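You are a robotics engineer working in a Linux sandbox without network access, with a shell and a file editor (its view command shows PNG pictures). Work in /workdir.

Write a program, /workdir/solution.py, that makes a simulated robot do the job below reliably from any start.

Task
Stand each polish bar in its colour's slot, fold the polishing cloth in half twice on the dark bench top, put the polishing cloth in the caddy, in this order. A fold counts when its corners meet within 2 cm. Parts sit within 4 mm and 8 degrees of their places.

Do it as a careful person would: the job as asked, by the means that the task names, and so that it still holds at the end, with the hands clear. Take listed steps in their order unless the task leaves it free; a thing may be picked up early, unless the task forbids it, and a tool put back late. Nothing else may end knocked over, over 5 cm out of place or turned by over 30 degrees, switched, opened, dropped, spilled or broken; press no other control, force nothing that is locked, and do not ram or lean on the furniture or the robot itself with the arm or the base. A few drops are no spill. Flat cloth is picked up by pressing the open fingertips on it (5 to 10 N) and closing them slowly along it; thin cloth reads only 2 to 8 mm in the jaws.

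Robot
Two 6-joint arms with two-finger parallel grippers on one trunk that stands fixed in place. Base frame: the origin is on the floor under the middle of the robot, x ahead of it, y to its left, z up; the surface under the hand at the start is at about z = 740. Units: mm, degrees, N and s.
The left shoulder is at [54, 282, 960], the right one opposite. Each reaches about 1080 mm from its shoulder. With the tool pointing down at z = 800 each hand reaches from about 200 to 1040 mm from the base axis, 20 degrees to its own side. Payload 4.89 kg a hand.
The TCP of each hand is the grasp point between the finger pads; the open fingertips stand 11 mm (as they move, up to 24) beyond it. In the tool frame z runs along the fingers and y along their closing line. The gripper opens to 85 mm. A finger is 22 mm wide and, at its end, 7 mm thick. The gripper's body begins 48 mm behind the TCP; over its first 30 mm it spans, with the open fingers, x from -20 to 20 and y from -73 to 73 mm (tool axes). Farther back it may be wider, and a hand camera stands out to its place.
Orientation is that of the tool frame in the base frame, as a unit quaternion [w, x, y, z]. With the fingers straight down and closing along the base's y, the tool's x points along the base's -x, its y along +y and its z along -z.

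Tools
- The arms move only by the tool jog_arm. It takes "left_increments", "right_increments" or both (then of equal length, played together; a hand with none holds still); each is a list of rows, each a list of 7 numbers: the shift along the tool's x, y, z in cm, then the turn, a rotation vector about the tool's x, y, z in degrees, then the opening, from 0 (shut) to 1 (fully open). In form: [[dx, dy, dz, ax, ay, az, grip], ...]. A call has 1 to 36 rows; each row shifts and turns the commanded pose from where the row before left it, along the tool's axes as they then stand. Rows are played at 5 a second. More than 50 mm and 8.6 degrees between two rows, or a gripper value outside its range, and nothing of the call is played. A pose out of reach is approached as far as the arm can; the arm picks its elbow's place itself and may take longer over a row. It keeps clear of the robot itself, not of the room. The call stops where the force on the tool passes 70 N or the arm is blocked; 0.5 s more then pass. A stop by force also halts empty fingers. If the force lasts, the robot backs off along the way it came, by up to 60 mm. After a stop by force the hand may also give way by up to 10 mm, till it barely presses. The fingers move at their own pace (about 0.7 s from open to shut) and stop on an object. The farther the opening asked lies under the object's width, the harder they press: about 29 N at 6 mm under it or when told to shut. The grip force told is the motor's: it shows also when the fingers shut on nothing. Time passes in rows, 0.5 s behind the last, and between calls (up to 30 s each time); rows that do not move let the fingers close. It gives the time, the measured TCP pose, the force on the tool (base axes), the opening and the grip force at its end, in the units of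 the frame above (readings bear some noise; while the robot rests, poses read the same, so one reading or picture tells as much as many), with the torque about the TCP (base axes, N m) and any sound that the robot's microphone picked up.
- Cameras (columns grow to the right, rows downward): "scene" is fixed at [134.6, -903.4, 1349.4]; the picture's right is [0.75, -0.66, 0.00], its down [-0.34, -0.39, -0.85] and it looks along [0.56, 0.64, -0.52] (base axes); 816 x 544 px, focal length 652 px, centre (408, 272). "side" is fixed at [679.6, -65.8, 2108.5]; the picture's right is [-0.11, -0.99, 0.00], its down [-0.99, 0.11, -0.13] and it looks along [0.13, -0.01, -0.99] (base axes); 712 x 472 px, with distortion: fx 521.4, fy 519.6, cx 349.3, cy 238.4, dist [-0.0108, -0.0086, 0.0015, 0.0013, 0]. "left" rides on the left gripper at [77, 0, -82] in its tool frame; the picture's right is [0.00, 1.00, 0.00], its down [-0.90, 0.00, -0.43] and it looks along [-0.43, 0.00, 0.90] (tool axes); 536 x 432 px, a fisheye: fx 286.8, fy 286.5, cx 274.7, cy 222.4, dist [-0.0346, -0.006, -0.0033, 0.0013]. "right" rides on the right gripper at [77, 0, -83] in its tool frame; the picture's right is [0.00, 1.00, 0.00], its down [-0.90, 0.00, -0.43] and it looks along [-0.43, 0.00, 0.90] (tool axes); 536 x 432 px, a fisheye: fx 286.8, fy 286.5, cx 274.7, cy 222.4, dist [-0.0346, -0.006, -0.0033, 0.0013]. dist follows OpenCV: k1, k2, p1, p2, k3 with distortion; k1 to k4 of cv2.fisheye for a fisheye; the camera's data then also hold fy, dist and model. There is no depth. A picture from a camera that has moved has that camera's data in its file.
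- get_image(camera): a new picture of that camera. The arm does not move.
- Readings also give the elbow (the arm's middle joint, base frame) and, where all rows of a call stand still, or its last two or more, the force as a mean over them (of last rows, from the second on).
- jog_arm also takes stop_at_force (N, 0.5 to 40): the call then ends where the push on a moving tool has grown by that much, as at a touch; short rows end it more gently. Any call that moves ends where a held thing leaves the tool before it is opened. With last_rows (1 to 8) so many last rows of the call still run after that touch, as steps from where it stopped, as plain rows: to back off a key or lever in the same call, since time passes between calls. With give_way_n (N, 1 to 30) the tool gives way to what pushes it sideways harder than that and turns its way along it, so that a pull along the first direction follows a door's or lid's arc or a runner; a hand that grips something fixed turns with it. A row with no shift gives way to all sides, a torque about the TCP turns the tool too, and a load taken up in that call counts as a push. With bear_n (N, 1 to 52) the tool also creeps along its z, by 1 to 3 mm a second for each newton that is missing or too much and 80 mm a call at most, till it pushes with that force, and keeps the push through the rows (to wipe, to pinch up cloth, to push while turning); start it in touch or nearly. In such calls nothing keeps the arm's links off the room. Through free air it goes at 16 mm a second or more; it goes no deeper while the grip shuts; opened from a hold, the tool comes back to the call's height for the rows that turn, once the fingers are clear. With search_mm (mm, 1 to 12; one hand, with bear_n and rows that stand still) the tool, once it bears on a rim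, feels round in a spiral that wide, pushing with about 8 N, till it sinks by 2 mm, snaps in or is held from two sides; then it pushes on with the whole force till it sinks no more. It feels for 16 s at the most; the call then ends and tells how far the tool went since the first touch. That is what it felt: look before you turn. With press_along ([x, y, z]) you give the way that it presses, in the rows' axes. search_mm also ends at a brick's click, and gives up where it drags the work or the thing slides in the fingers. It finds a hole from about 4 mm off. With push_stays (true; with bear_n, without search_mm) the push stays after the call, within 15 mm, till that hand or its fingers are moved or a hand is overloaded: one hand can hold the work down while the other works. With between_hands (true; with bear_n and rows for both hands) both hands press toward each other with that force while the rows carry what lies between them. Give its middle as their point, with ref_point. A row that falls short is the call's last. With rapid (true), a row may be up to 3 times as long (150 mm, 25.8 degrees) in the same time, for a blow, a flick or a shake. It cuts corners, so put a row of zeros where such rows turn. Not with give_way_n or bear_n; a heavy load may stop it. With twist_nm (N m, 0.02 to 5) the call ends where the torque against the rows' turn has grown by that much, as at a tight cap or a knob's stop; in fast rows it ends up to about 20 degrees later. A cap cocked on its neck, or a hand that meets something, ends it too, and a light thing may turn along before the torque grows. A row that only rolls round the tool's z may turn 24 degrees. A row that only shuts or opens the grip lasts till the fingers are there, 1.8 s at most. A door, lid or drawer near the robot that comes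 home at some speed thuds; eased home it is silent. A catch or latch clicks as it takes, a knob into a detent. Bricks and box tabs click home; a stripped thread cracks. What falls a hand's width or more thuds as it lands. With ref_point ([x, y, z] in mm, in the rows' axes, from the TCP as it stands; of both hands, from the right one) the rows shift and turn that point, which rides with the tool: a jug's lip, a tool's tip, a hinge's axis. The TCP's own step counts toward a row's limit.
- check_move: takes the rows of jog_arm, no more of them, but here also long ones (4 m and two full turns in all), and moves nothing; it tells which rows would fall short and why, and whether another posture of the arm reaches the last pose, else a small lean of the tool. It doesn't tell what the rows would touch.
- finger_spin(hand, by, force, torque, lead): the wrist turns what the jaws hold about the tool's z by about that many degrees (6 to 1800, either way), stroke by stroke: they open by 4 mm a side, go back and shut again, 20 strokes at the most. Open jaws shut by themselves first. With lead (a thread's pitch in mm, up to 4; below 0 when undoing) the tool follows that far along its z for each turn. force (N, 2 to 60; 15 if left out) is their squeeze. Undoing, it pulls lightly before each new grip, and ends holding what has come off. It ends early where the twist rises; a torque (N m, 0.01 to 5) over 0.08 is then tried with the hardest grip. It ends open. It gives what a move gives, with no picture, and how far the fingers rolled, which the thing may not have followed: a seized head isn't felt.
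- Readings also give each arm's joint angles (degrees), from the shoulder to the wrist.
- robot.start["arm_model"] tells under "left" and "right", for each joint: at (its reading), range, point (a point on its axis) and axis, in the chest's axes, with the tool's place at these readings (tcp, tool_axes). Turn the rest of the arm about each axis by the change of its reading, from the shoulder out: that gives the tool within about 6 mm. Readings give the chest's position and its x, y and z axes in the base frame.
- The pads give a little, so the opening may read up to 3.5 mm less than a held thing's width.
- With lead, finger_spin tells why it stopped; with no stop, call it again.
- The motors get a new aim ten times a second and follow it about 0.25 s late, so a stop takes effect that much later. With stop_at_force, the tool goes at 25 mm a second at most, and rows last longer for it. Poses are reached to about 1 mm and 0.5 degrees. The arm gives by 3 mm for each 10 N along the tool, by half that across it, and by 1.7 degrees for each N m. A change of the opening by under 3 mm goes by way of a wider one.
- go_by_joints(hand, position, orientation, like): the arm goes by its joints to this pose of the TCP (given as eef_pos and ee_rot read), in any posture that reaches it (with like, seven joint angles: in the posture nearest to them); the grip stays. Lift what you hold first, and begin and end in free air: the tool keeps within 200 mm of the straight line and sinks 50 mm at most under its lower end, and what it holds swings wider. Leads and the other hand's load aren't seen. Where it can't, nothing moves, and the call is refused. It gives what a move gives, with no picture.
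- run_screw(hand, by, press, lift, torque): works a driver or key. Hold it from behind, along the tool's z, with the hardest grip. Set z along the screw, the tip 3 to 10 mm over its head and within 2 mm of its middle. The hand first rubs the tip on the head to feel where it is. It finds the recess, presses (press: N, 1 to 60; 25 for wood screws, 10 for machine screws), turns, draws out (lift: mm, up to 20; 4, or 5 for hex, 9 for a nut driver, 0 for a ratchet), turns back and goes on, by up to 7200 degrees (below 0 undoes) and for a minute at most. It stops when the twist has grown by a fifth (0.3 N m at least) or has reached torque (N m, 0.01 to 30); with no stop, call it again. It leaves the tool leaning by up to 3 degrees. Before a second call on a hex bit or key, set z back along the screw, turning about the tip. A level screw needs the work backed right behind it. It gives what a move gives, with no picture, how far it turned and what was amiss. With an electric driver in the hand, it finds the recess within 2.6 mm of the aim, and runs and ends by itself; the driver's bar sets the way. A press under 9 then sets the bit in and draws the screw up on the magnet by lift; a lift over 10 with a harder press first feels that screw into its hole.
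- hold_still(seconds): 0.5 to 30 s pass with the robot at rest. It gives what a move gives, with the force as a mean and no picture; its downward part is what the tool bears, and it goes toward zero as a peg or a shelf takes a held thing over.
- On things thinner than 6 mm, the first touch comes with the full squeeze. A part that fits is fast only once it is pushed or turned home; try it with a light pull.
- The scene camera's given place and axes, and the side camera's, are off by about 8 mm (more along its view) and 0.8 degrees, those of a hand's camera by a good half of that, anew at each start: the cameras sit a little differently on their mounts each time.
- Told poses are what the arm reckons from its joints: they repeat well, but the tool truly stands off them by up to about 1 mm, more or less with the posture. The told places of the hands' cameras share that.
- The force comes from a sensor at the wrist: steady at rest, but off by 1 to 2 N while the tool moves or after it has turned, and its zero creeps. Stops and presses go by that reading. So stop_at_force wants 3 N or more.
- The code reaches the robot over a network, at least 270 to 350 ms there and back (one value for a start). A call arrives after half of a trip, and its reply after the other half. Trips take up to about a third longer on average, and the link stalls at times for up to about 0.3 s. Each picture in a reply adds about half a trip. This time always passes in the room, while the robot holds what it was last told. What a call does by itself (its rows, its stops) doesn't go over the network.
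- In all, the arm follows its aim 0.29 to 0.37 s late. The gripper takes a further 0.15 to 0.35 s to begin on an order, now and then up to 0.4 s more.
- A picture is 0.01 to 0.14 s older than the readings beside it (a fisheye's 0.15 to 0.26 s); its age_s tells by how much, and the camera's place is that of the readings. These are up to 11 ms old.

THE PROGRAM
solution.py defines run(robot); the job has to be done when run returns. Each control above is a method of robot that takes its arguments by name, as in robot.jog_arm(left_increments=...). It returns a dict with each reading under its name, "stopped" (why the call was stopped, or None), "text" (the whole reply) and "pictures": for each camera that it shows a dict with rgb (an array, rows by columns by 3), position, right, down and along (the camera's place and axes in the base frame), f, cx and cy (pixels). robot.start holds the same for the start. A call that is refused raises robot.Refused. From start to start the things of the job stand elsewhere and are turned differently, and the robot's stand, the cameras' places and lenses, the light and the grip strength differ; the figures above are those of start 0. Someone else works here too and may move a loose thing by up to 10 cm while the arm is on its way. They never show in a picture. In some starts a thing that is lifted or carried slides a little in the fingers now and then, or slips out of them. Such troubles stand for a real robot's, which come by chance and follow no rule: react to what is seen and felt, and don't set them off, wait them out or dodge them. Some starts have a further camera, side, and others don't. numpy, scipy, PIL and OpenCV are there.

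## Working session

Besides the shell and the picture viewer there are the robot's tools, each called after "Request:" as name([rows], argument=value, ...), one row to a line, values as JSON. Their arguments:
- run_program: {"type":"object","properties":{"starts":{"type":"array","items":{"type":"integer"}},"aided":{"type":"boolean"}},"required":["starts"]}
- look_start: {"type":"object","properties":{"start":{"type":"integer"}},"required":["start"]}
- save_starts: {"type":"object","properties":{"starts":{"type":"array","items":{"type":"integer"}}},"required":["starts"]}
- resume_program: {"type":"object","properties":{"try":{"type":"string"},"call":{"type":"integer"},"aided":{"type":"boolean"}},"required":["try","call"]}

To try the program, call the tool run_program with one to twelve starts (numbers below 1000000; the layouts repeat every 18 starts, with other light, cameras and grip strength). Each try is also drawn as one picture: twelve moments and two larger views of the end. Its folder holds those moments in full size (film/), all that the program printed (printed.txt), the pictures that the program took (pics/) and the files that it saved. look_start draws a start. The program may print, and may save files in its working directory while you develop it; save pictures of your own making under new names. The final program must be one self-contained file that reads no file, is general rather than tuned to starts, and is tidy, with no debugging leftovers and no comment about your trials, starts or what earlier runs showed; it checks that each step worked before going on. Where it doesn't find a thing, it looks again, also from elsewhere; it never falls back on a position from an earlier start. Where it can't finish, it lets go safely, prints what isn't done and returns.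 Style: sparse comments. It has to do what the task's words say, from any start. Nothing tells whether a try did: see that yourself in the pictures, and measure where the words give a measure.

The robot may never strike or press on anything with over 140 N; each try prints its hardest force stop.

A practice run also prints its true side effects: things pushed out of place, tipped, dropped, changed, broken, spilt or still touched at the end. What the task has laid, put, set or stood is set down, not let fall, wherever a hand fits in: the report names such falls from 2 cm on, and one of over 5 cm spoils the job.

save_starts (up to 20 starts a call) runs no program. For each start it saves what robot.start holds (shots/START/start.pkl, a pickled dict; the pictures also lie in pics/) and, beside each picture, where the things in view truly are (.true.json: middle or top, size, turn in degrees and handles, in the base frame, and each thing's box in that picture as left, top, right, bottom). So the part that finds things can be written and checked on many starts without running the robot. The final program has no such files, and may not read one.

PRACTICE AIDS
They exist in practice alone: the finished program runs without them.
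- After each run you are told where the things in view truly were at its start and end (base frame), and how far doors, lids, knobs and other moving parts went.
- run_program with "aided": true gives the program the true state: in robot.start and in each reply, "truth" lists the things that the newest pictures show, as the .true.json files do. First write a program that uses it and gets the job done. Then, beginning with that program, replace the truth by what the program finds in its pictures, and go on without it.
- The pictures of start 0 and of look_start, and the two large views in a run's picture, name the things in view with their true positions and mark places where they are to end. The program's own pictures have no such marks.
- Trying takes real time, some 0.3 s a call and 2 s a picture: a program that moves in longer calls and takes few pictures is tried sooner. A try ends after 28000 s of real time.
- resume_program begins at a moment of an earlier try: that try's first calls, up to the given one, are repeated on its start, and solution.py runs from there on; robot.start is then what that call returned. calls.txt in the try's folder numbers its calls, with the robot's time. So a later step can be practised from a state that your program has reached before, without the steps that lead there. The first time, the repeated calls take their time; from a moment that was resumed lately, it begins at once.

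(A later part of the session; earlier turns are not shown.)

```bash
cd /workdir; cat src/e_shape.py; cat src/f_cloth.py
```

```text
# ---------------------------------------------------------------- seeing the cloth

RING_STEP = 1.5


def resampled(ring):
    """The closed outline, smoothed, counter-clockwise and in even steps."""
    if cv2.contourArea(ring.astype(np.float32), oriented=True) < 0:
        ring = ring[::-1]
    ring = ndimage.gaussian_filter1d(ring, 1.0, axis=0, mode="wrap")
    ring = np.vstack([ring, ring[:1]])
    run = np.concatenate([[0], np.cumsum(np.linalg.norm(np.diff(ring, axis=0), axis=1))])
    return np.column_stack([np.interp(np.arange(0, run[-1], RING_STEP), run, column) for column in ring.T])


def largest_ring(mask, plan):
    contours = cv2.findContours(mask.astype(np.uint8), cv2.RETR_EXTERNAL, cv2.CHAIN_APPROX_NONE)[0]
    contour = max(contours, key=cv2.contourArea, default=None)
    if contour is None or cv2.contourArea(contour) * plan.step ** 2 < 600:
        return None
    return resampled(plan.place(contour[:, 0]))


def fit_line(points):
    middle = points.mean(0)
    way = np.linalg.svd(points - middle, full_matrices=False)[2][0]
    return middle, way * np.sign(way @ (points[-1] - points[0]))


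def cross(a, b):
    return a[..., 0] * b[..., 1] - a[..., 1] * b[..., 0]


class Silhouette:
    """The cloth as one view shows it, laid on the level of the bench."""

    def __init__(self, view, plan, others):
        self.view, self.plan = view, plan
        points = plan.points(BENCH + 1)
        pixels = view.project(points)
        self.seen = view.sees(pixels)
        for other in others:
            self.seen[::2, ::2] &= ~other.hides(view.position, points[::2, ::2])
        self.seen = ndimage.minimum_filter(self.seen, 3)
        self.mask = self.seen & (view.sample(view.likeness("cloth"), pixels) > 0.5)
        self.light = view.sample(view.tones[..., 2].copy(), pixels)

    def tips(self, within):
        ring = largest_ring(self.mask & within, self.plan)
        if ring is None:
            return []
        cols, rows = np.round(self.plan.cell(ring)).astype(int).T
        free = ndimage.minimum_filter1d(ndimage.minimum_filter(self.seen & within, 5)[rows, cols], 25, mode="wrap")
        before, after = (np.roll(ring, k, 0) - ring for k in (10, -10))
        angle = np.degrees(np.arctan2(cross(after, before), (after * before).sum(1))) % 360
        sharpest = (angle == ndimage.minimum_filter1d(angle, 17, mode="wrap")) & (angle < 150) & free
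        return [Apex(self, np.roll(ring, -i, 0)) for i in np.flatnonzero(sharpest)]


class Apex:
    """A convex point of a silhouette; the ring begins there."""

    def __init__(self, silhouette, ring):
        self.view, self.point = silhouette.view, ring[0]
        sides = ring[:40], np.roll(ring[::-1], 1, 0)[:40]
        (a, u), (b, v) = (fit_line(side[4:22]) for side in sides)
        self.ways = u, v
        self.angle = np.degrees(np.arctan2(cross(u, v), u @ v)) % 360
        meeting = a + u * cross(b - a, v) / max(cross(u, v), 0.05)
        self.blunt = (self.point - meeting) @ unit(u + v)
        self.bend = max(np.ptp(cross(side[4:] - side[4], unit(side[-1] - side[4]))) for side in sides)
        self.flare = abs(np.degrees(np.arccos(unit(sides[0][-1] - sides[0][20]) @ unit(sides[1][-1] - sides[1][20]) * 0.999)) - 90)
        inner = self.point + unit(u + v) * 7 + box_points(np.arange(0, 30, 3), np.arange(0, 30, 3), [0])[:, :2] @ np.array([u, v])
        self.rough = np.std(self.view.sample(silhouette.light, silhouette.plan.cell(inner)))

    def at_height(self, z):
        eye = self.view.position
        return self.point + (eye[:2] - self.point) * ((np.asarray(z, float)[..., None] - 1) / (eye[2] - BENCH - 1))


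class Tip:
    """A convex point of the cloth as several views show it; flaw tells how unlike a bare corner it is."""

    def __init__(self, apexes, height, missed):
        places = np.array([apex.at_height(height) for apex in apexes])
        self.point, self.height, self.apexes = places.mean(0), height, apexes
        self.inward = bearing(sum(unit(sum(apex.ways)) for apex in apexes))
        self.scatter = np.linalg.norm(places - self.point, axis=1).mean()
        self.missed = missed
        self.angle, self.blunt, self.bend, self.flare, self.rough = (np.median([getattr(apex, k) for apex in apexes]) for k in ("angle", "blunt", "bend", "flare", "rough"))
        self.flaw = (abs(self.angle - 90) / 15 + min(self.bend, 9) / 4 + max(self.blunt - 2, 0) / 2 + self.scatter / 2 + missed
                     + min(height - 1, 12) / 5)


class Shape:
    """The cloth's footprint on the bench and its tips."""

    def __init__(self, views, near, others, radius=350):
        self.plan = plan = Plan(near[:2] - radius, near[:2] + radius, 1.5)
        self.silhouettes = [Silhouette(view, plan, others) for view in views]
        footprint = np.zeros(plan.shape, bool)
        for height in (1, 6, 12, 20, 30):
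            seen, cloth = zip(*(self._lifted(s, height) for s in self.silhouettes))
            footprint |= (np.sum(cloth, 0) == np.sum(seen, 0)) & (np.sum(seen, 0) >= (1 if height == 1 else min(3, len(views))))
        self.outline, self.area, self.tips = largest_ring(footprint, plan), 0.0, []
        if self.outline is not None:
            self.area = cv2.contourArea(self.outline.astype(np.float32))
            self.centre = self.outline.mean(0)
            inside = cv2.fillPoly(np.zeros(plan.shape, np.uint8), [np.round(plan.cell(self.outline)).astype(np.int32)], 1)
            self._match([s.tips(ndimage.maximum_filter(inside, 61) > 0) for s in self.silhouettes])

    def _lifted(self, silhouette, height):
        eye = silhouette.view.position
        scale = (eye[2] - BENCH - 1) / (eye[2] - BENCH - height)
        matrix = np.column_stack([scale * np.eye(2), (1 - scale) * self.plan.cell(eye)])
        flags = cv2.INTER_NEAREST | cv2.WARP_INVERSE_MAP
        return [cv2.warpAffine(m.astype(np.uint8), matrix, m.shape[::-1], flags=flags) for m in (silhouette.seen, silhouette.mask)]

    def _match(self, groups):
        heights = np.arange(1.0, 60.0)
        found = []
        for first in itertools.chain(*groups):
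            rest = [group for group in groups if group and first not in group]
            gaps = [np.array([np.linalg.norm(a.at_height(heights) - first.at_height(heights), axis=1) for a in group]) for group in rest]
            cost = sum(np.minimum(gap.min(0), 8) for gap in gaps) + heights / 25
            k = cost.argmin()
            apexes = [first] + [group[gap[:, k].argmin()] for group, gap in zip(rest, gaps) if gap[:, k].min() < 8]
            cell = tuple(np.round(self.plan.cell(first.point)).astype(int)[::-1])
            viewers = sum(ndimage.minimum_filter(s.seen[cell[0] - 12:cell[0] + 13, cell[1] - 12:cell[1] + 13], 25).any() for s in self.silhouettes)
            if len(apexes) > 1 or len(groups) == 1:
                found.append(Tip(apexes, heights[k], max(viewers - len(apexes), 0)))
        for tip in sorted(found, key=lambda tip: (-len(tip.apexes), tip.scatter)):
            if not any(dist(tip.point, other.point) < 14 or set(tip.apexes) & set(other.apexes) for other in self.tips):
                self.tips.append(tip)
        self.tips.sort(key=lambda tip: tip.flaw)

    def length(self):
        hull = cv2.convexHull(self.outline.astype(np.float32))[:, 0]
        return np.linalg.norm(hull[:, None] - hull, axis=-1).max()

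    def box(self):
        """The corners of the smallest rectangle round the footprint."""
        return cv2.boxPoints(cv2.minAreaRect(self.outline.astype(np.float32))).astype(float)


# ---------------------------------------------------------------- handling the cloth

CLOTH = 310.0


def holding(hand, point, yaw, lean=0.0, opening=0.0):
    """The pose with the fingertips at this point, tilted away from the shoulder as far as the reach needs."""
    for tilt in range(0, 56, 3):
        axes = turn(-tilt * heading(bearing(point - SHOULDER[hand]) + 90)) @ tool(yaw, lean)
        p = pose(point - tip_length(opening) * axes[:, 2], *angles_of(axes, yaw))
        if reach_margin(hand, p) > 3:
            break
    return p


def fingertips(arms, hand):
    return arms.pose[hand][:3] + tip_length(arms.width(hand)) * arms.axes(hand)[:, 2]


def look_at_cloth(bench, near, spread=170, height=1040):
    arms, views = bench.arms, []
    for back in (-10, 130):
        x = np.clip(near[0] + 70 - back, 600, 900 - back)
        arms.travel({hand: np.append(holding(hand, np.array([x, near[1] + spread * SIDE[hand], height]), 0), 85) for hand in HANDS}, 1000)
        views += [arms.look(hand) for hand in HANDS]
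    return Shape(views, near, bench.things())


def find_room(bench, views):
    """The middle of the nearest stretch of bench that has room for the spread cloth."""
    plan = Plan((480, -700), (1300, 700), 10)
    points, votes, seen = plan.points(BENCH), 0, 0.5
    for view in views:
        light = view.tones[..., 2]
        top = (view.likeness("bench") > 0.3) & (light < 0.22) & (light > -0.6) | (view.likeness("cloth") > 0.7)
        pixels = view.project(points)
        votes, seen = votes + view.sample(top * view.clear, pixels), seen + view.sees(pixels)
    free = cv2.morphologyEx(np.uint8(ndimage.median_filter(votes / seen, 3) > 0.45), cv2.MORPH_CLOSE, np.ones((9, 9), np.uint8))
    lack = 1 - ndimage.uniform_filter(free * (bench.caddy.gap(points) > 45.0) * 1.0, (39, 37), mode="constant")
    cost = 20000 * lack + plan.xy[..., 0] + np.abs(plan.xy[..., 1] - 40) / 3
    return plan.xy[np.unravel_index(cost.argmin(), plan.shape)]


class Pinch:
    """The inner finger stands at the point and the outer one closes on it along the bearing."""

    def __init__(self, hand, point, closing, flip, lean, opening):
        self.hand, self.point, self.opening = hand, np.array(point[:2], float), opening
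        self.closing, self.yaw, self.lean = closing, wrap(closing + flip), lean

    def pose(self, lift=0.0, width=None):
        width = self.opening if width is None else width
        axes = tool(self.yaw, self.lean)
        low = np.sign(self.lean) * axes[:, 0] * min(abs(self.lean) / 2, 8)
        point = at(self.point - low[:2], BENCH + 1 + 11 * abs(axes[2, 0]) + lift) - width / 2 * heading(self.closing)
        return pose(point - tip_length(width) * axes[:, 2], self.yaw, self.lean)


def plan_pinch(bench, hand, edge, inward, flap, turned=0.0, swerves=(0, 20, -20, 40, -40)):
    """The easiest pinch of so much cloth from a point of its edge, for a hand that must then turn by so much."""
    options = []
    for swerve, flip, lean in itertools.product(swerves, (90, -90), (0, 10, 16, 22, 28, 35, -10, -16, -22, -28, -35, -42)):
        pinch = Pinch(hand, edge + flap * heading(inward)[:2], inward + swerve, flip, lean, flap + 18)
        pinch.last_yaw = pinch.yaw + turned - swerve
        if max(abs(pinch.yaw), abs(pinch.last_yaw)) < 160 and reaches(hand, pinch.pose(), pinch.pose(0, 0), pinch.pose(70)):
            if clearance(pinch.pose(12), pinch.opening, bench.things()) > 10:
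                pinch.cost = abs(swerve) / 2 + abs(lean) / 2 + abs(pinch.yaw) / 20 + max(abs(pinch.last_yaw) - 90, 0) + abs(pinch.last_yaw) / 20
                options.append(pinch)
    return min(options, key=lambda pinch: pinch.cost, default=None)


HAND_BALLS = np.array([(0, 0, 0, 30), (0, 42, -50, 34), (0, -42, -50, 34), (77, 0, -82, 36), (0, 0, -110, 52), (0, 0, -170, 55), (0, 0, -240, 65)])


def hand_gap(p, q):
    a, b = (r[:3] + HAND_BALLS[:, :3] @ tool(*r[3:6]).T for r in (p, q))
    return (np.linalg.norm(a[:, None] - b, axis=-1) - HAND_BALLS[:, 3] - HAND_BALLS[:, 3:]).min()


def pinch_cloth(arms, pinches, lift=30.0):
    """Presses the open fingers on the cloth, shuts them along it and lifts a little; returns whether all hold."""
    arms.travel({p.hand: np.append(p.pose(50), p.opening) for p in pinches}, 840 if all(dist(arms.pose[p.hand][:2], p.point) < 60 for p in pinches) else TRAVEL_Z)
    arms.move({p.hand: [p.pose(12)] for p in pinches}, step=25)
    rest = {p.hand: arms.force(p.hand)[2] for p in pinches}
    arms.move({p.hand: [p.pose(-3)] for p in pinches}, step=5)
    lack = {hand: 8 - (arms.force(hand)[2] - rest[hand]) for hand in rest}
    sink = {p.hand: -3 - np.clip(0.35 * lack[p.hand], -10, 3) for p in pinches}
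    note('press', lack)
    shares = np.linspace(1, 0, 9)
    arms.move({p.hand: [np.append(p.pose(sink[p.hand] + 2.4, s * p.opening), s * p.opening) for s in shares] for p in pinches})
    arms.move({p.hand: [shifted(arms.pose[p.hand], lift * UP)] for p in pinches}, step=12)
    return all(holds_cloth(arms, p.hand) for p in pinches)


def holds_cloth(arms, hand):
    return arms.width(hand) > 0.7


def let_go(arms, hands, opening=56, lift=70):
    arms.move({hand: [np.append(shifted(arms.pose[hand], 3 * UP), opening)] for hand in hands}, least=5)
    arms.move({hand: [shifted(arms.pose[hand], lift * UP)] for hand in hands}, step=20)


def lay_from_one(bench, pinch):
    """Hangs the cloth from one point and draws it out on the bench."""
    arms, hand, yaw = bench.arms, pinch.hand, pinch.last_yaw
    x, y = bench.middle[0] + 10, bench.middle[1] - 170
    arms.go(hand, holding(hand, at(pinch.point, 900), pinch.yaw), holding(hand, at(pinch.point / 2 + (x / 2, y / 2 + 100), 1180), yaw),
            holding(hand, np.array([x, y, 1180]), yaw), step=30)
    arms.go(hand, *(holding(hand, np.array([x, y + 480 * t, 1180 - 430 * t]), yaw) for t in np.linspace(0.2, 1, 5)), step=25)
    note('lay', arms.width(hand))
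    let_go(arms, [hand])
    return np.array([x, y + 280])


def lay_from_two(bench, pinches):
    """Stretches the cloth between the hands, lets it hang and draws it over the bench's edge onto the top."""
    arms = bench.arms
    span = pinches[0].point - pinches[1].point
    middle, width, line = (pinches[0].point + pinches[1].point) / 2, np.linalg.norm(span) - 6, bearing(span)
    taken = {p.hand: np.clip(p.yaw + 90 - line, -150, 150) for p in pinches}
    last = {p.hand: p.last_yaw for p in pinches}

    def both(centre, z, width, share=1.0, yaws=last):
        return {p.hand: holding(p.hand, at(centre, z) + SIDE[p.hand] * width / 2 * heading(line + share * (90 - line)),
                                p.yaw + share * (yaws[p.hand] - p.yaw)) for p in pinches}

    def follow(*steps, **options):
        return arms.move({hand: [step[hand] for step in steps] for hand in HANDS}, **options)

    above, front = bench.middle - (100, 0), bench.middle - (185, 0)
    follow(both(middle, 880, width, 0), both((middle + above) / 2, 1080, width, 0.5, taken), both(above, 1100, width, 1, taken), step=28)
    follow(both(above, 1100, max(width + 30, 325), 1, taken), step=2.5, stop_at_force=4)
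    width = dist(*(fingertips(arms, hand) for hand in HANDS)) - 12
    note('stretched', width + 12, 'gap', hand_gap(*both(above, 1100, width).values()))
    length = 275 if width > 275 else 305
    follow(both(above, 1100, width), both(front - (45, 0), 1100, width), both(front - (45, 0), BENCH + length - 45, width), step=24)
    follow(both(front + (40, 0), BENCH + length - 75, width), *(both(front + (40 + length * t, 0), BENCH + 10 + (length - 85) * (1 - t), width) for t in (0.33, 0.67, 1)), step=22)
    note('lay', *[fingertips(arms, h) for h in HANDS], *[arms.pose[h][3:] for h in HANDS]); dbg(arms, HANDS)
    let_go(arms, HANDS)
    return bench.middle


def pair_pinches(bench, tips):
    """Pinches for a left and a right tip, with the turns that the hands make till the cloth is laid."""
    line, pinches = bearing(tips[0].point - tips[1].point), []
    for hand, tip in zip(HANDS, tips):
        inward = wrap(tip.inward + 90 - line)
        last = (45 if abs(inward) < 90 else -135) * SIDE[hand]
        pinches.append(plan_pinch(bench, hand, tip.point, tip.inward, 26 if tip.height > 5 else 31, 90 - line + wrap(last - inward)))
    if all(pinches) and min(hand_gap(*(p.pose(lift, width) for p in pinches)) for lift, width in ((0, None), (0, 0))) > 12:
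        return pinches
    return None


def fold(bench, pinches, goals, floor, roll=0.0, sweep=0.0):
    """Carries the pinched edge over in an arc and lets it go at the goals."""
    arms, paths = bench.arms, {}
    for p, goal in zip(pinches, goals):
        run, paths[p.hand] = goal - p.point, []
        for t, rise in ((0.12, 0.15), (0.3, 0.3), (0.5, 0.38), (0.7, 0.29), (0.88, 0.13), (1, 0)):
            point = at(p.point + t * run, BENCH + floor + rise * np.linalg.norm(run))
            paths[p.hand].append(holding(p.hand, point, p.yaw + min(1.4 * t, 1) * (p.last_yaw - p.yaw)))
    arms.move(paths, step=16)
    dbg(arms, list(paths))
    arms.move({p.hand: [np.append(shifted(arms.pose[p.hand], 2 * UP), 50)] for p in pinches}, least=5)
    if sweep:
        arms.move({p.hand: [shifted(arms.pose[p.hand], at(sweep * unit(goal - p.point), -3))] for p, goal in zip(pinches, goals)}, step=10)
    arms.move({p.hand: [shifted(arms.pose[p.hand], 70 * UP)] for p in pinches}, step=20)
```

```bash
cd /workdir; cat dev/harness.py; echo ------; cat dev/x2.py; echo -----; cat dev/t12.py; echo ----; cat dev/build.sh dev/sheet.py dev/shapes.py; echo; cat dev/m5.py
```

```text
# ---- dev harness
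import os, pickle, time, traceback
_log = open('log.txt', 'a')
START = int(''.join(ch for ch in os.getcwd().split('start')[-1].split('_')[0] if ch.isdigit()) or 0)
TRUTH = {}
VIEWS = []
def _fmt(x):
    if isinstance(x, Box):
        t = TRUTH.get('caddy' if x.name == 'wood' else x.name + ' polish bar')
        s = f"{x.name}{x.centre.round(1).tolist()} yaw{x.yaw:.1f} q{x.quality:.2f}"
        if t: s += f" E{(x.centre - t['centre']).round(1).tolist()},{wrap(x.yaw - t['yaw'] - 90, 180):.1f},tilt{t.get('tilt')}"
        return s
    if isinstance(x, np.ndarray): return str(x.round(1).tolist())
    if isinstance(x, float): return f'{x:.2f}'
    return str(x)
def note(*a):
    print('   #', *map(_fmt, a), file=_log, flush=True)
class Spy:
    def __init__(s, robot):
        s.r = robot; s.start = robot.start; s.Refused = robot.Refused; s.n = 0; s.t0 = time.time(); s.take(robot.start)
    def take(s, r):
        for t in r.get('truth', []) or []:
            if 'centre' in t: TRUTH[t['name']] = t
    def jog_arm(s, **k):
        r = s.r.jog_arm(**k); s.n += 1; s.take(r)
        o = {a: b for a, b in k.items() if 'incr' not in a}
        for h in HANDS:
            if h + '_increments' in k:
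                print(f"[{s.n}] t={r['time']:.0f}/{time.time()-s.t0:.0f} {h[0]} n={len(k[h+'_increments'])} p={r[h+'_eef_pos']} F={r[h+'_wrist_force']} w={r[h+'_gripper_width']} gf={r[h+'_gripper_force']}".replace(', ', ','), o or '', (r['stopped'] or '')[:70], file=_log, flush=True)
        return r
    def get_image(s, **k):
        r = s.r.get_image(**k); s.n += 1; s.take(r)
        c = [(np.array(x['own_corners']).astype(int).tolist(), x['lies_open'], x['top_z']) for x in r.get('truth', []) or [] if 'cloth' in x['name']]
        print(f'[{s.n}] look', k['camera'], str(c).replace(', ', ','), file=_log, flush=True)
        s.shot = r
        return r
    def __getattr__(s, k): return getattr(s.r, k)
_look = Arms.look
def _spy_look(self, hand):
    v = _look(self, hand)
    with open('views.pkl', 'ab') as f:
        pickle.dump(dict(n=self.robot.n, hand=hand, picture=self.robot.shot['pictures'][hand], tcp=v.tcp, axes=v.axes, width=v.width, error=self.errors[hand].copy(), truth=self.robot.shot.get('truth')), f)
    return v
Arms.look = _spy_look
def run(robot):
    try:
        main(Spy(robot))
    except Exception:
        note(traceback.format_exc()); print(traceback.format_exc()[-300:])
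def shape_image(shape, c, title):
    pts = shape.plan.points(BENCH + 1)
    S = shape.silhouettes
    w = [s.seen / (1 + (np.linalg.norm(shape.plan.xy - s.view.position[:2], axis=-1) / 60) ** 6) for s in S]
    best = np.argmax([x.mean() if 0 else x[tuple(np.round(shape.plan.cell(shape.centre)).astype(int)[::-1])] for x in w])
    im = np.zeros((*shape.plan.shape, 3), np.uint8)
    for k in [*range(len(S)), best]:
        x = S[k].view.sample(S[k].view.rgb, S[k].view.project(pts))[..., ::-1]; im[S[k].seen] = x[S[k].seen]
    P = lambda xy: tuple(np.round(shape.plan.cell(xy)).astype(int).tolist())
    cv2.polylines(im, [np.round(shape.plan.cell(shape.outline)).astype(np.int32)], True, (0, 0, 255), 1)
    H, W = im.shape[:2]; F = lambda p: (W - 1 - p[0], H - 1 - p[1])
    im = im[::-1, ::-1].copy()
    for t in shape.tips:
        cv2.circle(im, F(P(t.point)), 3, (255, 0, 255), -1); cv2.putText(im, f'{t.flaw:.1f}', F(P(t.point - 22 * heading(t.inward)[:2] + (0, 15))), 0, .45, (255, 255, 255), 1)
    if c:
        for k, q in enumerate(c['own_corners']):
            cv2.circle(im, F(P(q)), 5, (0, 255, 0), 1); cv2.putText(im, f'{k}:{q[2]-740:.0f}', F(P(np.array(q[:2]) + (-16, 0))), 0, .45, (0, 130, 0), 1)
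    x, y = F(P(shape.centre)); im = cv2.getRectSubPix(im, (330, 330), (float(x), float(y)))
    cv2.putText(im, f"{title} A{shape.area / 1000:.0f} L{shape.length():.0f}", (3, 14), 0, .5, (255, 255, 255), 1)
    return im
def draw_shape(shape, name):
    c = TRUTH.get('polishing cloth')
    cv2.imwrite(f'shape_{name}.png', shape_image(shape, c, f's{START} {name}'))
    note('shape', name, shape.area / 1000, shape.length(), c and c['lies_open'], *[f'{t.point.round().astype(int).tolist()}h{t.height:.0f}f{t.flaw:.1f}' for t in shape.tips[:5]])
def do_bars(robot):
    arms = Arms(robot); bench = Bench(arms)
    bench.find_all()
    for name in COLOURS:
        note('=====', name)
        note(name, place_bar(bench, name))
    front = TRUTH['polishing cloth'] and (600 if bench.caddy.centre[0] < 870 else 650)
    bench.middle = np.array([front + 215, max(0, bench.caddy.corners()[:, 1].max() + 200)])
    note('BARS DONE', robot.n, bench.middle)
    save_state(bench)
    return arms, bench
def save_state(bench):
    pickle.dump(dict(errors=bench.arms.errors, middle=bench.middle, caddy=(bench.caddy.centre, bench.caddy.yaw), slots=bench.slots), open('state.pkl', 'wb'))
def resume(robot, d):
    arms = Arms(robot); bench = Bench(arms)
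    S = pickle.load(open('/workdir/runs/' + d + '/state.pkl', 'rb'))
    arms.errors.update(S['errors']); bench.middle = S['middle']; bench.caddy = make_caddy(*S['caddy']); bench.slots = S['slots']
    bench.bars = {n: make_bar(n, bench.slot(n), bench.caddy.axes) for n in COLOURS}
    return arms, bench
def TC(): return np.array(TRUTH['polishing cloth']['own_corners'], float)
def held(arms, hand, k):
    arms.look(hand)
    note('corner', k, 'in tool', (TC()[k] - arms.pose[hand][:3]) @ arms.axes(hand), 'w', arms.width(hand))
def dbg(arms, hands):
    for h in hands:
        arms.look(h); L = (TC() - arms.pose[h][:3]) @ arms.axes(h); k = np.linalg.norm(L - (0, 0, 20), axis=1).argsort()
        note('INTOOL', h, k[0], L[k[0]], k[1], L[k[1]], 'w', arms.width(h))
def true_k(tip, tol=9):
    e = np.linalg.norm(TC()[:, :2] - tip.point, axis=1)
    return int(e.argmin()) if e.min() < tol else None
def gaps():
    C = TC(); return ' '.join(f'{i}{j}:{dist(C[i], C[j]):.0f}' for i, j in itertools.combinations(range(4), 2))
------
def hold(hand, point, yaw, roll=0.0, opening=0.0):
    point = np.array(point, float)
    for tilt in range(0, 56, 3):
        axes = turn(-tilt * heading(bearing(point - SHOULDER[hand]) + 90)) @ tool(yaw, 0, roll)
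        p = pose(point - tip_length(opening) * axes[:, 2], *angles_of(axes, yaw))
        if reach_margin(hand, p) > 3:
            return np.append(p, opening)
    note('UNREACHED', hand, point, yaw, roll)
    axes = tool(yaw, 0, roll)
    return np.append(pose(point - tip_length(opening) * axes[:, 2], yaw, 0, roll), opening)
def state(arms, hand, tag):
    arms.look(hand); note(tag, TC(), gaps())
def tow(arms, spots, centre, goal, turned):
    def step(t, z):
        return {h: hold(h, at(centre + t * (goal - centre) + turn(t * turned * UP)[:2, :2] @ (s - centre), z[h]), -45 * SIDE[h] + (t - 0.5) * turned) for h, s in spots.items()}
    level = lambda z: dict.fromkeys(spots, z)
    go = lambda *steps, **k: arms.move({h: [s[h] for s in steps] for h in spots}, **k)
    arms.travel(step(0, level(800)))
    go(step(0, level(758)), step=20)
    rest = {h: arms.force(h)[2] for h in spots}
    go(step(0, level(741)), step=5)
    z = {h: 741 - np.clip(0.3 * (5 - arms.force(h)[2] + rest[h]), -8, 3) for h in spots}
    note('press', z)
    go(*(step(t, z) for t in np.linspace(0, 1, 2 + int(abs(turned) / 10))), step=10, spin=4)
    go(step(1, level(810)), step=20)
def take(arms, ys, edge, rho=65):
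    P = lambda x, z, o: {h: hold(h, (x, y, z), -90 * SIDE[h], rho * SIDE[h], o) for h, y in ys.items()}
    go = lambda *steps, **k: arms.move({h: [s[h] for s in steps] for h in ys}, **k)
    arms.travel(P(edge - 60, 800, 70), 850)
    go(P(edge - 55, 746, 70), step=20)
    go(P(edge - 4, 746, 70), step=12)
    for h in ys: arms.look(h)
    go(P(edge - 4, 746, 0), least=6)
    dbg(arms, list(ys))
def fold_over(arms, starts, goals, floor, rho=65):
    paths = {}
    for h in starts:
        run = goals[h] - starts[h]
        paths[h] = [hold(h, at(starts[h] + t * run, BENCH + floor + rise * np.linalg.norm(run)), -90 * SIDE[h], (rho - (rho + 25) * min(1, 1.3 * t)) * SIDE[h])
                    for t, rise in ((0.03, 0.08), (0.12, 0.2), (0.3, 0.34), (0.5, 0.4), (0.7, 0.31), (0.88, 0.15), (1, 0))]
    arms.move(paths, step=16); dbg(arms, list(starts)); note('held', TC(), *[arms.pose[h][3:] for h in starts])
    arms.move({h: [np.append(shifted(arms.pose[h], 3 * UP), 36)] for h in starts}, least=5)
    state(arms, list(starts)[0], 'opened')
    arms.move({h: [shifted(arms.pose[h], (25, 0, 20)), shifted(arms.pose[h], (25, 0, 70))] for h in starts}, step=15)
def order(B):
    B = B[np.argsort(B[:, 0])]
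    return [B[:2][np.argsort(-B[:2, 1])], B[2:][np.argsort(-B[2:, 1])]]
def main(robot):
    arms, bench = resume(robot, '013_start12'); edge = 600
    state(arms, 'left', 'begin')
    N, F = order(TC()[:, :2])
    spots = {h: N[i] + 45 * unit(F.mean(0) - N[i]) for i, h in enumerate(HANDS)}
    tow(arms, spots, N.mean(0), np.array([edge - 26, 45.]), 90 - bearing(N[0] - N[1]))
    state(arms, 'left', 'towed')
    N, F = order(TC()[:, :2])
    ys = {h: N[i][1] - 20 * SIDE[h] for i, h in enumerate(HANDS)}
    take(arms, ys, edge)
    fold_over(arms, {h: np.array([edge - 4, ys[h]]) for h in HANDS}, {h: F[i] - (26, 20 * SIDE[h]) for i, h in enumerate(HANDS)}, 10)
    shape = look_at_cloth(bench, F.mean(0) - (75, 0), 130, 980); draw_shape(shape, 'f1'); note('FOLD1', robot.n, TC(), gaps())
    N, F = order(shape.box()); a, b = (N + F) / 2; u = unit(b - a)
    turned = wrap(0 - bearing(-u))
    tow(arms, {'left': a + 40 * u, 'right': b - 40 * u}, b, np.array([edge - 26, 40.]), turned)
    state(arms, 'left', 'turned')
    ys = {'right': 40. - 15}
    take(arms, ys, edge)
    fold_over(arms, {'right': np.array([edge - 4, ys['right']])}, {'right': np.array([edge - 26 + dist(a, b) - 26, ys['right']])}, 14)
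    shape = look_at_cloth(bench, np.array([edge + 220, 40]), 120, 980); draw_shape(shape, 'f2'); note('FOLD2', robot.n, TC(), gaps())
    N, F = order(shape.box()); a, b = (N + F) / 2; u = unit(b - a)
    turned = wrap(0 - bearing(-u))
    tow(arms, {'right': (a + b) / 2}, b, np.array([edge - 26, 0.]), turned)
    state(arms, 'right', 'turned')
    ys = {'right': -20.}
    take(arms, ys, edge)
    tray = bench.caddy.world([TRAY_X, 0, 0]); H = lambda xy, z, yaw, roll: hold('right', at(xy, z), yaw, roll)
    e = np.array([edge - 4, -20.]); end = tray[:2] - (60, 20); start = tray[:2] + (75, -20)
    arms.go('right', H(e + (10, 0), 790, 90, -60), H(e + (60, 0), 880, 90, -20), H(e + (100, 0), 960, 90, 0), H(start, 960, 90, 0), step=22); dbg(arms, ['right'])
    arms.go('right', H(start, 885, 90, 0), H(start - (25, 0), 860, 90, 0), H(end, 766, 90, -20), step=12); dbg(arms, ['right'])
    let_go(arms, ['right'], 36, 120); arms.look('right'); note('CADDY', robot.n, TC(), gaps())
-----
exec(open('/workdir/dev/off.py').read())
def find_edge(views):
    plan = Plan((450, -150), (800, 350), 0.5)
    points, score = plan.points(BENCH)[:, ::20], 0
    for view in views:
        pixels = view.project(points)
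        colour, seen = view.sample(view.colour, pixels), view.sees(pixels)
        step = np.minimum(np.linalg.norm(colour[8:] - colour[:-8], axis=-1), 40)
        top = ndimage.uniform_filter1d(view.sample(view.likeness("bench"), pixels), 40, axis=0, origin=-20)[8:]
        score = score + (step * top * seen[8:] * seen[:-8]).sum(1)
    score=ndimage.gaussian_filter1d(score, 3)
    k=score.argmax(); rest=score.copy(); rest[max(k-20,0):k+20]=0
    return points[4:-4, 0, 0][k], round(rest.max()/score.max(),2)
for d in sorted(glob.glob('/workdir/runs/01[23]_start*')):
    if not os.path.exists(d+'/state.pkl'): continue
    S=pickle.load(open(d+'/state.pkl','rb')); V=[]
    with open(d+'/views.pkl','rb') as f:
        for k in range(12):
            r=pickle.load(f); V.append(View(r['hand'],r['picture'],r['tcp'],r['axes'],r['width'],S['errors'][r['hand']]))
    print(d[-12:], S['caddy'][0][0].round(), find_edge(V))
----
#!/bin/sh
cd /workdir; cat src/[a-z]_*.py dev/harness.py "$@" > solution.py; python3 -c "import ast;ast.parse(open('solution.py').read())"
import sys
exec(open('/workdir/dev/off.py').read())
V=loadrun(sys.argv[1]); cols=int(sys.argv[2]); s=float(sys.argv[3]); ims=[]
for n in (map(int,sys.argv[4:]) if len(sys.argv)>4 else list(V)[12:]):
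    im=big(V[n],s)[::-1,::-1].copy(); cv2.putText(im,str(n),(3,16),0,.55,(255,255,255),2); ims.append(im)
grid(ims,cols)
import sys,glob,cv2,numpy as np
run=sys.argv[1]; s=float(sys.argv[2]); first=int(sys.argv[3]); cols=int(sys.argv[4]); rows=[]; n=int(330*s)
for st in sys.argv[5:]:
    fs=sorted(glob.glob(f'/workdir/runs/{run}_start{st}/shape_*.png'))
    fs=fs[first:first+cols] if first>=0 else fs[-cols:]
    ims=[cv2.resize(cv2.imread(f),(n,n),interpolation=cv2.INTER_AREA) for f in fs]
    while len(ims)<cols: ims.append(np.zeros((n,n,3),np.uint8))
    rows.append(np.hstack(ims))
if cols<=3 and len(rows)>3:
    if len(rows)%2: rows.append(rows[0]*0)
    rows=[np.hstack(rows[k:k+2]) for k in range(0,len(rows),2)]
cv2.imwrite('/workdir/dev/t.png',np.vstack(rows))

def pair(bench, shape, k):
    options = []
    for left, right in itertools.permutations(shape.tips, 2):
        span = left.point - right.point
        length, line = np.linalg.norm(span), bearing(span)
        a, b = true_k(left, 30), true_k(right, 30)
        if a is None or b is None or (a - b) % 2 == 0 or not 150 < length < 360 or abs(line - 90) > 75: continue
        off = dist(TC()[a, :2], left.point) + dist(TC()[b, :2], right.point)
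        options.append((off + left.flaw + right.flaw + (START % 2) * (left.point[0] + right.point[0]) / 100, left, right))
    for cost, left, right in sorted(options, key=lambda option: option[0]):
        pinches = pair_pinches(bench, (left, right))
        if pinches:
            note('pair', cost, left.point, right.point, left.height, right.height, *[(round(p.yaw), round(p.last_yaw), p.lean) for p in pinches])
            return pinches
def single(bench, shape):
    for tip, hand in sorted(itertools.product(shape.tips, HANDS), key=lambda o: o[0].flaw + 5 * (o[1] == "right") + 8 * (true_k(o[0]) is None)):
        pinch = plan_pinch(bench, hand, tip.point, tip.inward, 26 if tip.height > 5 else 31, wrap(-90 - tip.inward))
        if pinch: return [pinch]
def flat(shape, k):
    B = shape.box(); C = TC()
    return TRUTH['polishing cloth']['lies_open'] > 0.94 and all(min(dist(c[:2], b) for b in B) < 12 + 2 * k for c in C)
def order(B):
    B = B[np.argsort(B[:, 0])]
    return [B[:2][np.argsort(-B[:2, 1])], B[2:][np.argsort(-B[2:, 1])]]
def main(robot):
    arms, bench = do_bars(robot)
    near = np.array(TRUTH['polishing cloth']['centre'][:2])
    for k in range(7):
        shape = look_at_cloth(bench, near); draw_shape(shape, str(k)); note('TRUE', TC())
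        if k == 0:
            bench.middle = find_room(bench, bench.views + [s.view for s in shape.silhouettes]); note('ROOM', bench.middle)
            save_state(bench)
        if flat(shape, k): break
        if k == 6: return
        pinches = (pair(bench, shape, k) if k else None) or single(bench, shape)
        near = shape.centre
        ok = pinch_cloth(arms, pinches); dbg(arms, [p.hand for p in pinches])
        if not ok:
            let_go(arms, [p.hand for p in pinches]); continue
        near = lay_from_two(bench, pinches) if len(pinches) == 2 else lay_from_one(bench, pinches[0])
    note('FLAT', robot.n)
    folds(bench, robot)
def folds(bench, robot):
    arms = bench.arms
    N, F = order(TC()); pinches, goals = [], []
    for i, hand in enumerate(HANDS):
        inward = bearing(unit(N[i] - F[i]) + unit(F[1 - i] - F[i])); landing = bearing(unit(F[i] - N[i]) + unit(N[1 - i] - N[i]))
        flap = 26 if F[i][2] > 745 else 31
        pinches.append(plan_pinch(bench, hand, F[i][:2], inward, flap, -90 * SIDE[hand]))
        goals.append(N[i][:2] + (flap - 3) * heading(landing)[:2])
    note('fold1', N, F, *[(round(p.yaw), round(p.last_yaw), p.lean) for p in pinches])
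    ok = pinch_cloth(arms, pinches, 15); dbg(arms, HANDS)
    fold(bench, pinches, goals, 12)
    shape = look_at_cloth(bench, (N[0] + N[1])[:2] / 2 + (75, 0), 130, 980); draw_shape(shape, 'f1'); note('FOLD1', robot.n, TC(), gaps())
    N, F = order(shape.box())
    share, flap, sweep = [(0.5, 34, 0), (0.3, 34, 0), (0.5, 34, 45), (0.3, 28, 45)][START // 2 % 4]
    a, b = (N[i] + share * (F[i] - N[i]) for i in (0, 1))
    p = plan_pinch(bench, 'left', a, bearing(b - a), flap)
    note('fold2', share, flap, sweep)
    ok = pinch_cloth(arms, [p], 20); dbg(arms, ['left'])
    fold(bench, [p], [b + (flap - 3) * unit(a - b)], 16, sweep=sweep)
    shape = look_at_cloth(bench, (a + 3 * b) / 4, 120, 980); draw_shape(shape, 'f2'); note('FOLD2', robot.n, TC(), gaps())
    N, F = order(shape.box())
    a, b = (N[0] + F[0]) / 2, (N[1] + F[1]) / 2
    p = plan_pinch(bench, 'right', a, bearing(b - a), 42, wrap(-90 - bearing(b - a)))
    ok = pinch_cloth(arms, [p], 20); dbg(arms, ['right'])
    tray = bench.caddy.world([TRAY_X, 0, 0]); H = lambda xy, z: holding('right', at(xy, z), p.last_yaw)
    end = tray[:2] + (0, dist(a, b) / 2 - 40); start = tray[:2] - (0, 80)
    arms.go('right', H(p.point - (0, 60), 860), H(p.point - (0, 100), 960), H(start, 960), step=22); dbg(arms, ['right'])
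    arms.go('right', H(start, 885), H(start + (0, 25), 860), H(end, 764), step=12); dbg(arms, ['right'])
    let_go(arms, ['right'], 50, 120); arms.look('right'); note('CADDY', robot.n, TC(), gaps())
```

```bash
cd /workdir; ls runs; ls runs/015_start12 | head -30; cat runs/015_start12/printed.txt | cut -c1-260 | head -150
```

```text
003_start1
004_start1
004_start19
005_start1
005_start19
005_start37
005_start55
005_start73
005_start91
006_start0
006_start12
006_start16
006_start17
006_start3
006_start6
006_start7
006_start8
007_start0
007_start3
007_start4
007_start5
007_start7
007_start8
008_start0
008_start3
008_start4
008_start5
008_start7
008_start8
009_start0
009_start12
009_start16
009_start5
009_start7
009_start8
010_start0
010_start10
010_start12
010_start16
010_start3
010_start5
010_start7
010_start8
011_start16
012_start0
012_start1
012_start10
012_start11
012_start2
012_start3
012_start4
012_start5
012_start6
012_start7
012_start8
012_start9
013_start0
013_start1
013_start10
013_start11
013_start12
013_start16
013_start2
013_start3
013_start4
013_start5
013_start6
013_start7
014_start12
015_start12
calls.txt
film
film.png
log.txt
pics
printed.txt
shape_f1.png
shape_f2.png
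solution.py
views.pkl
```

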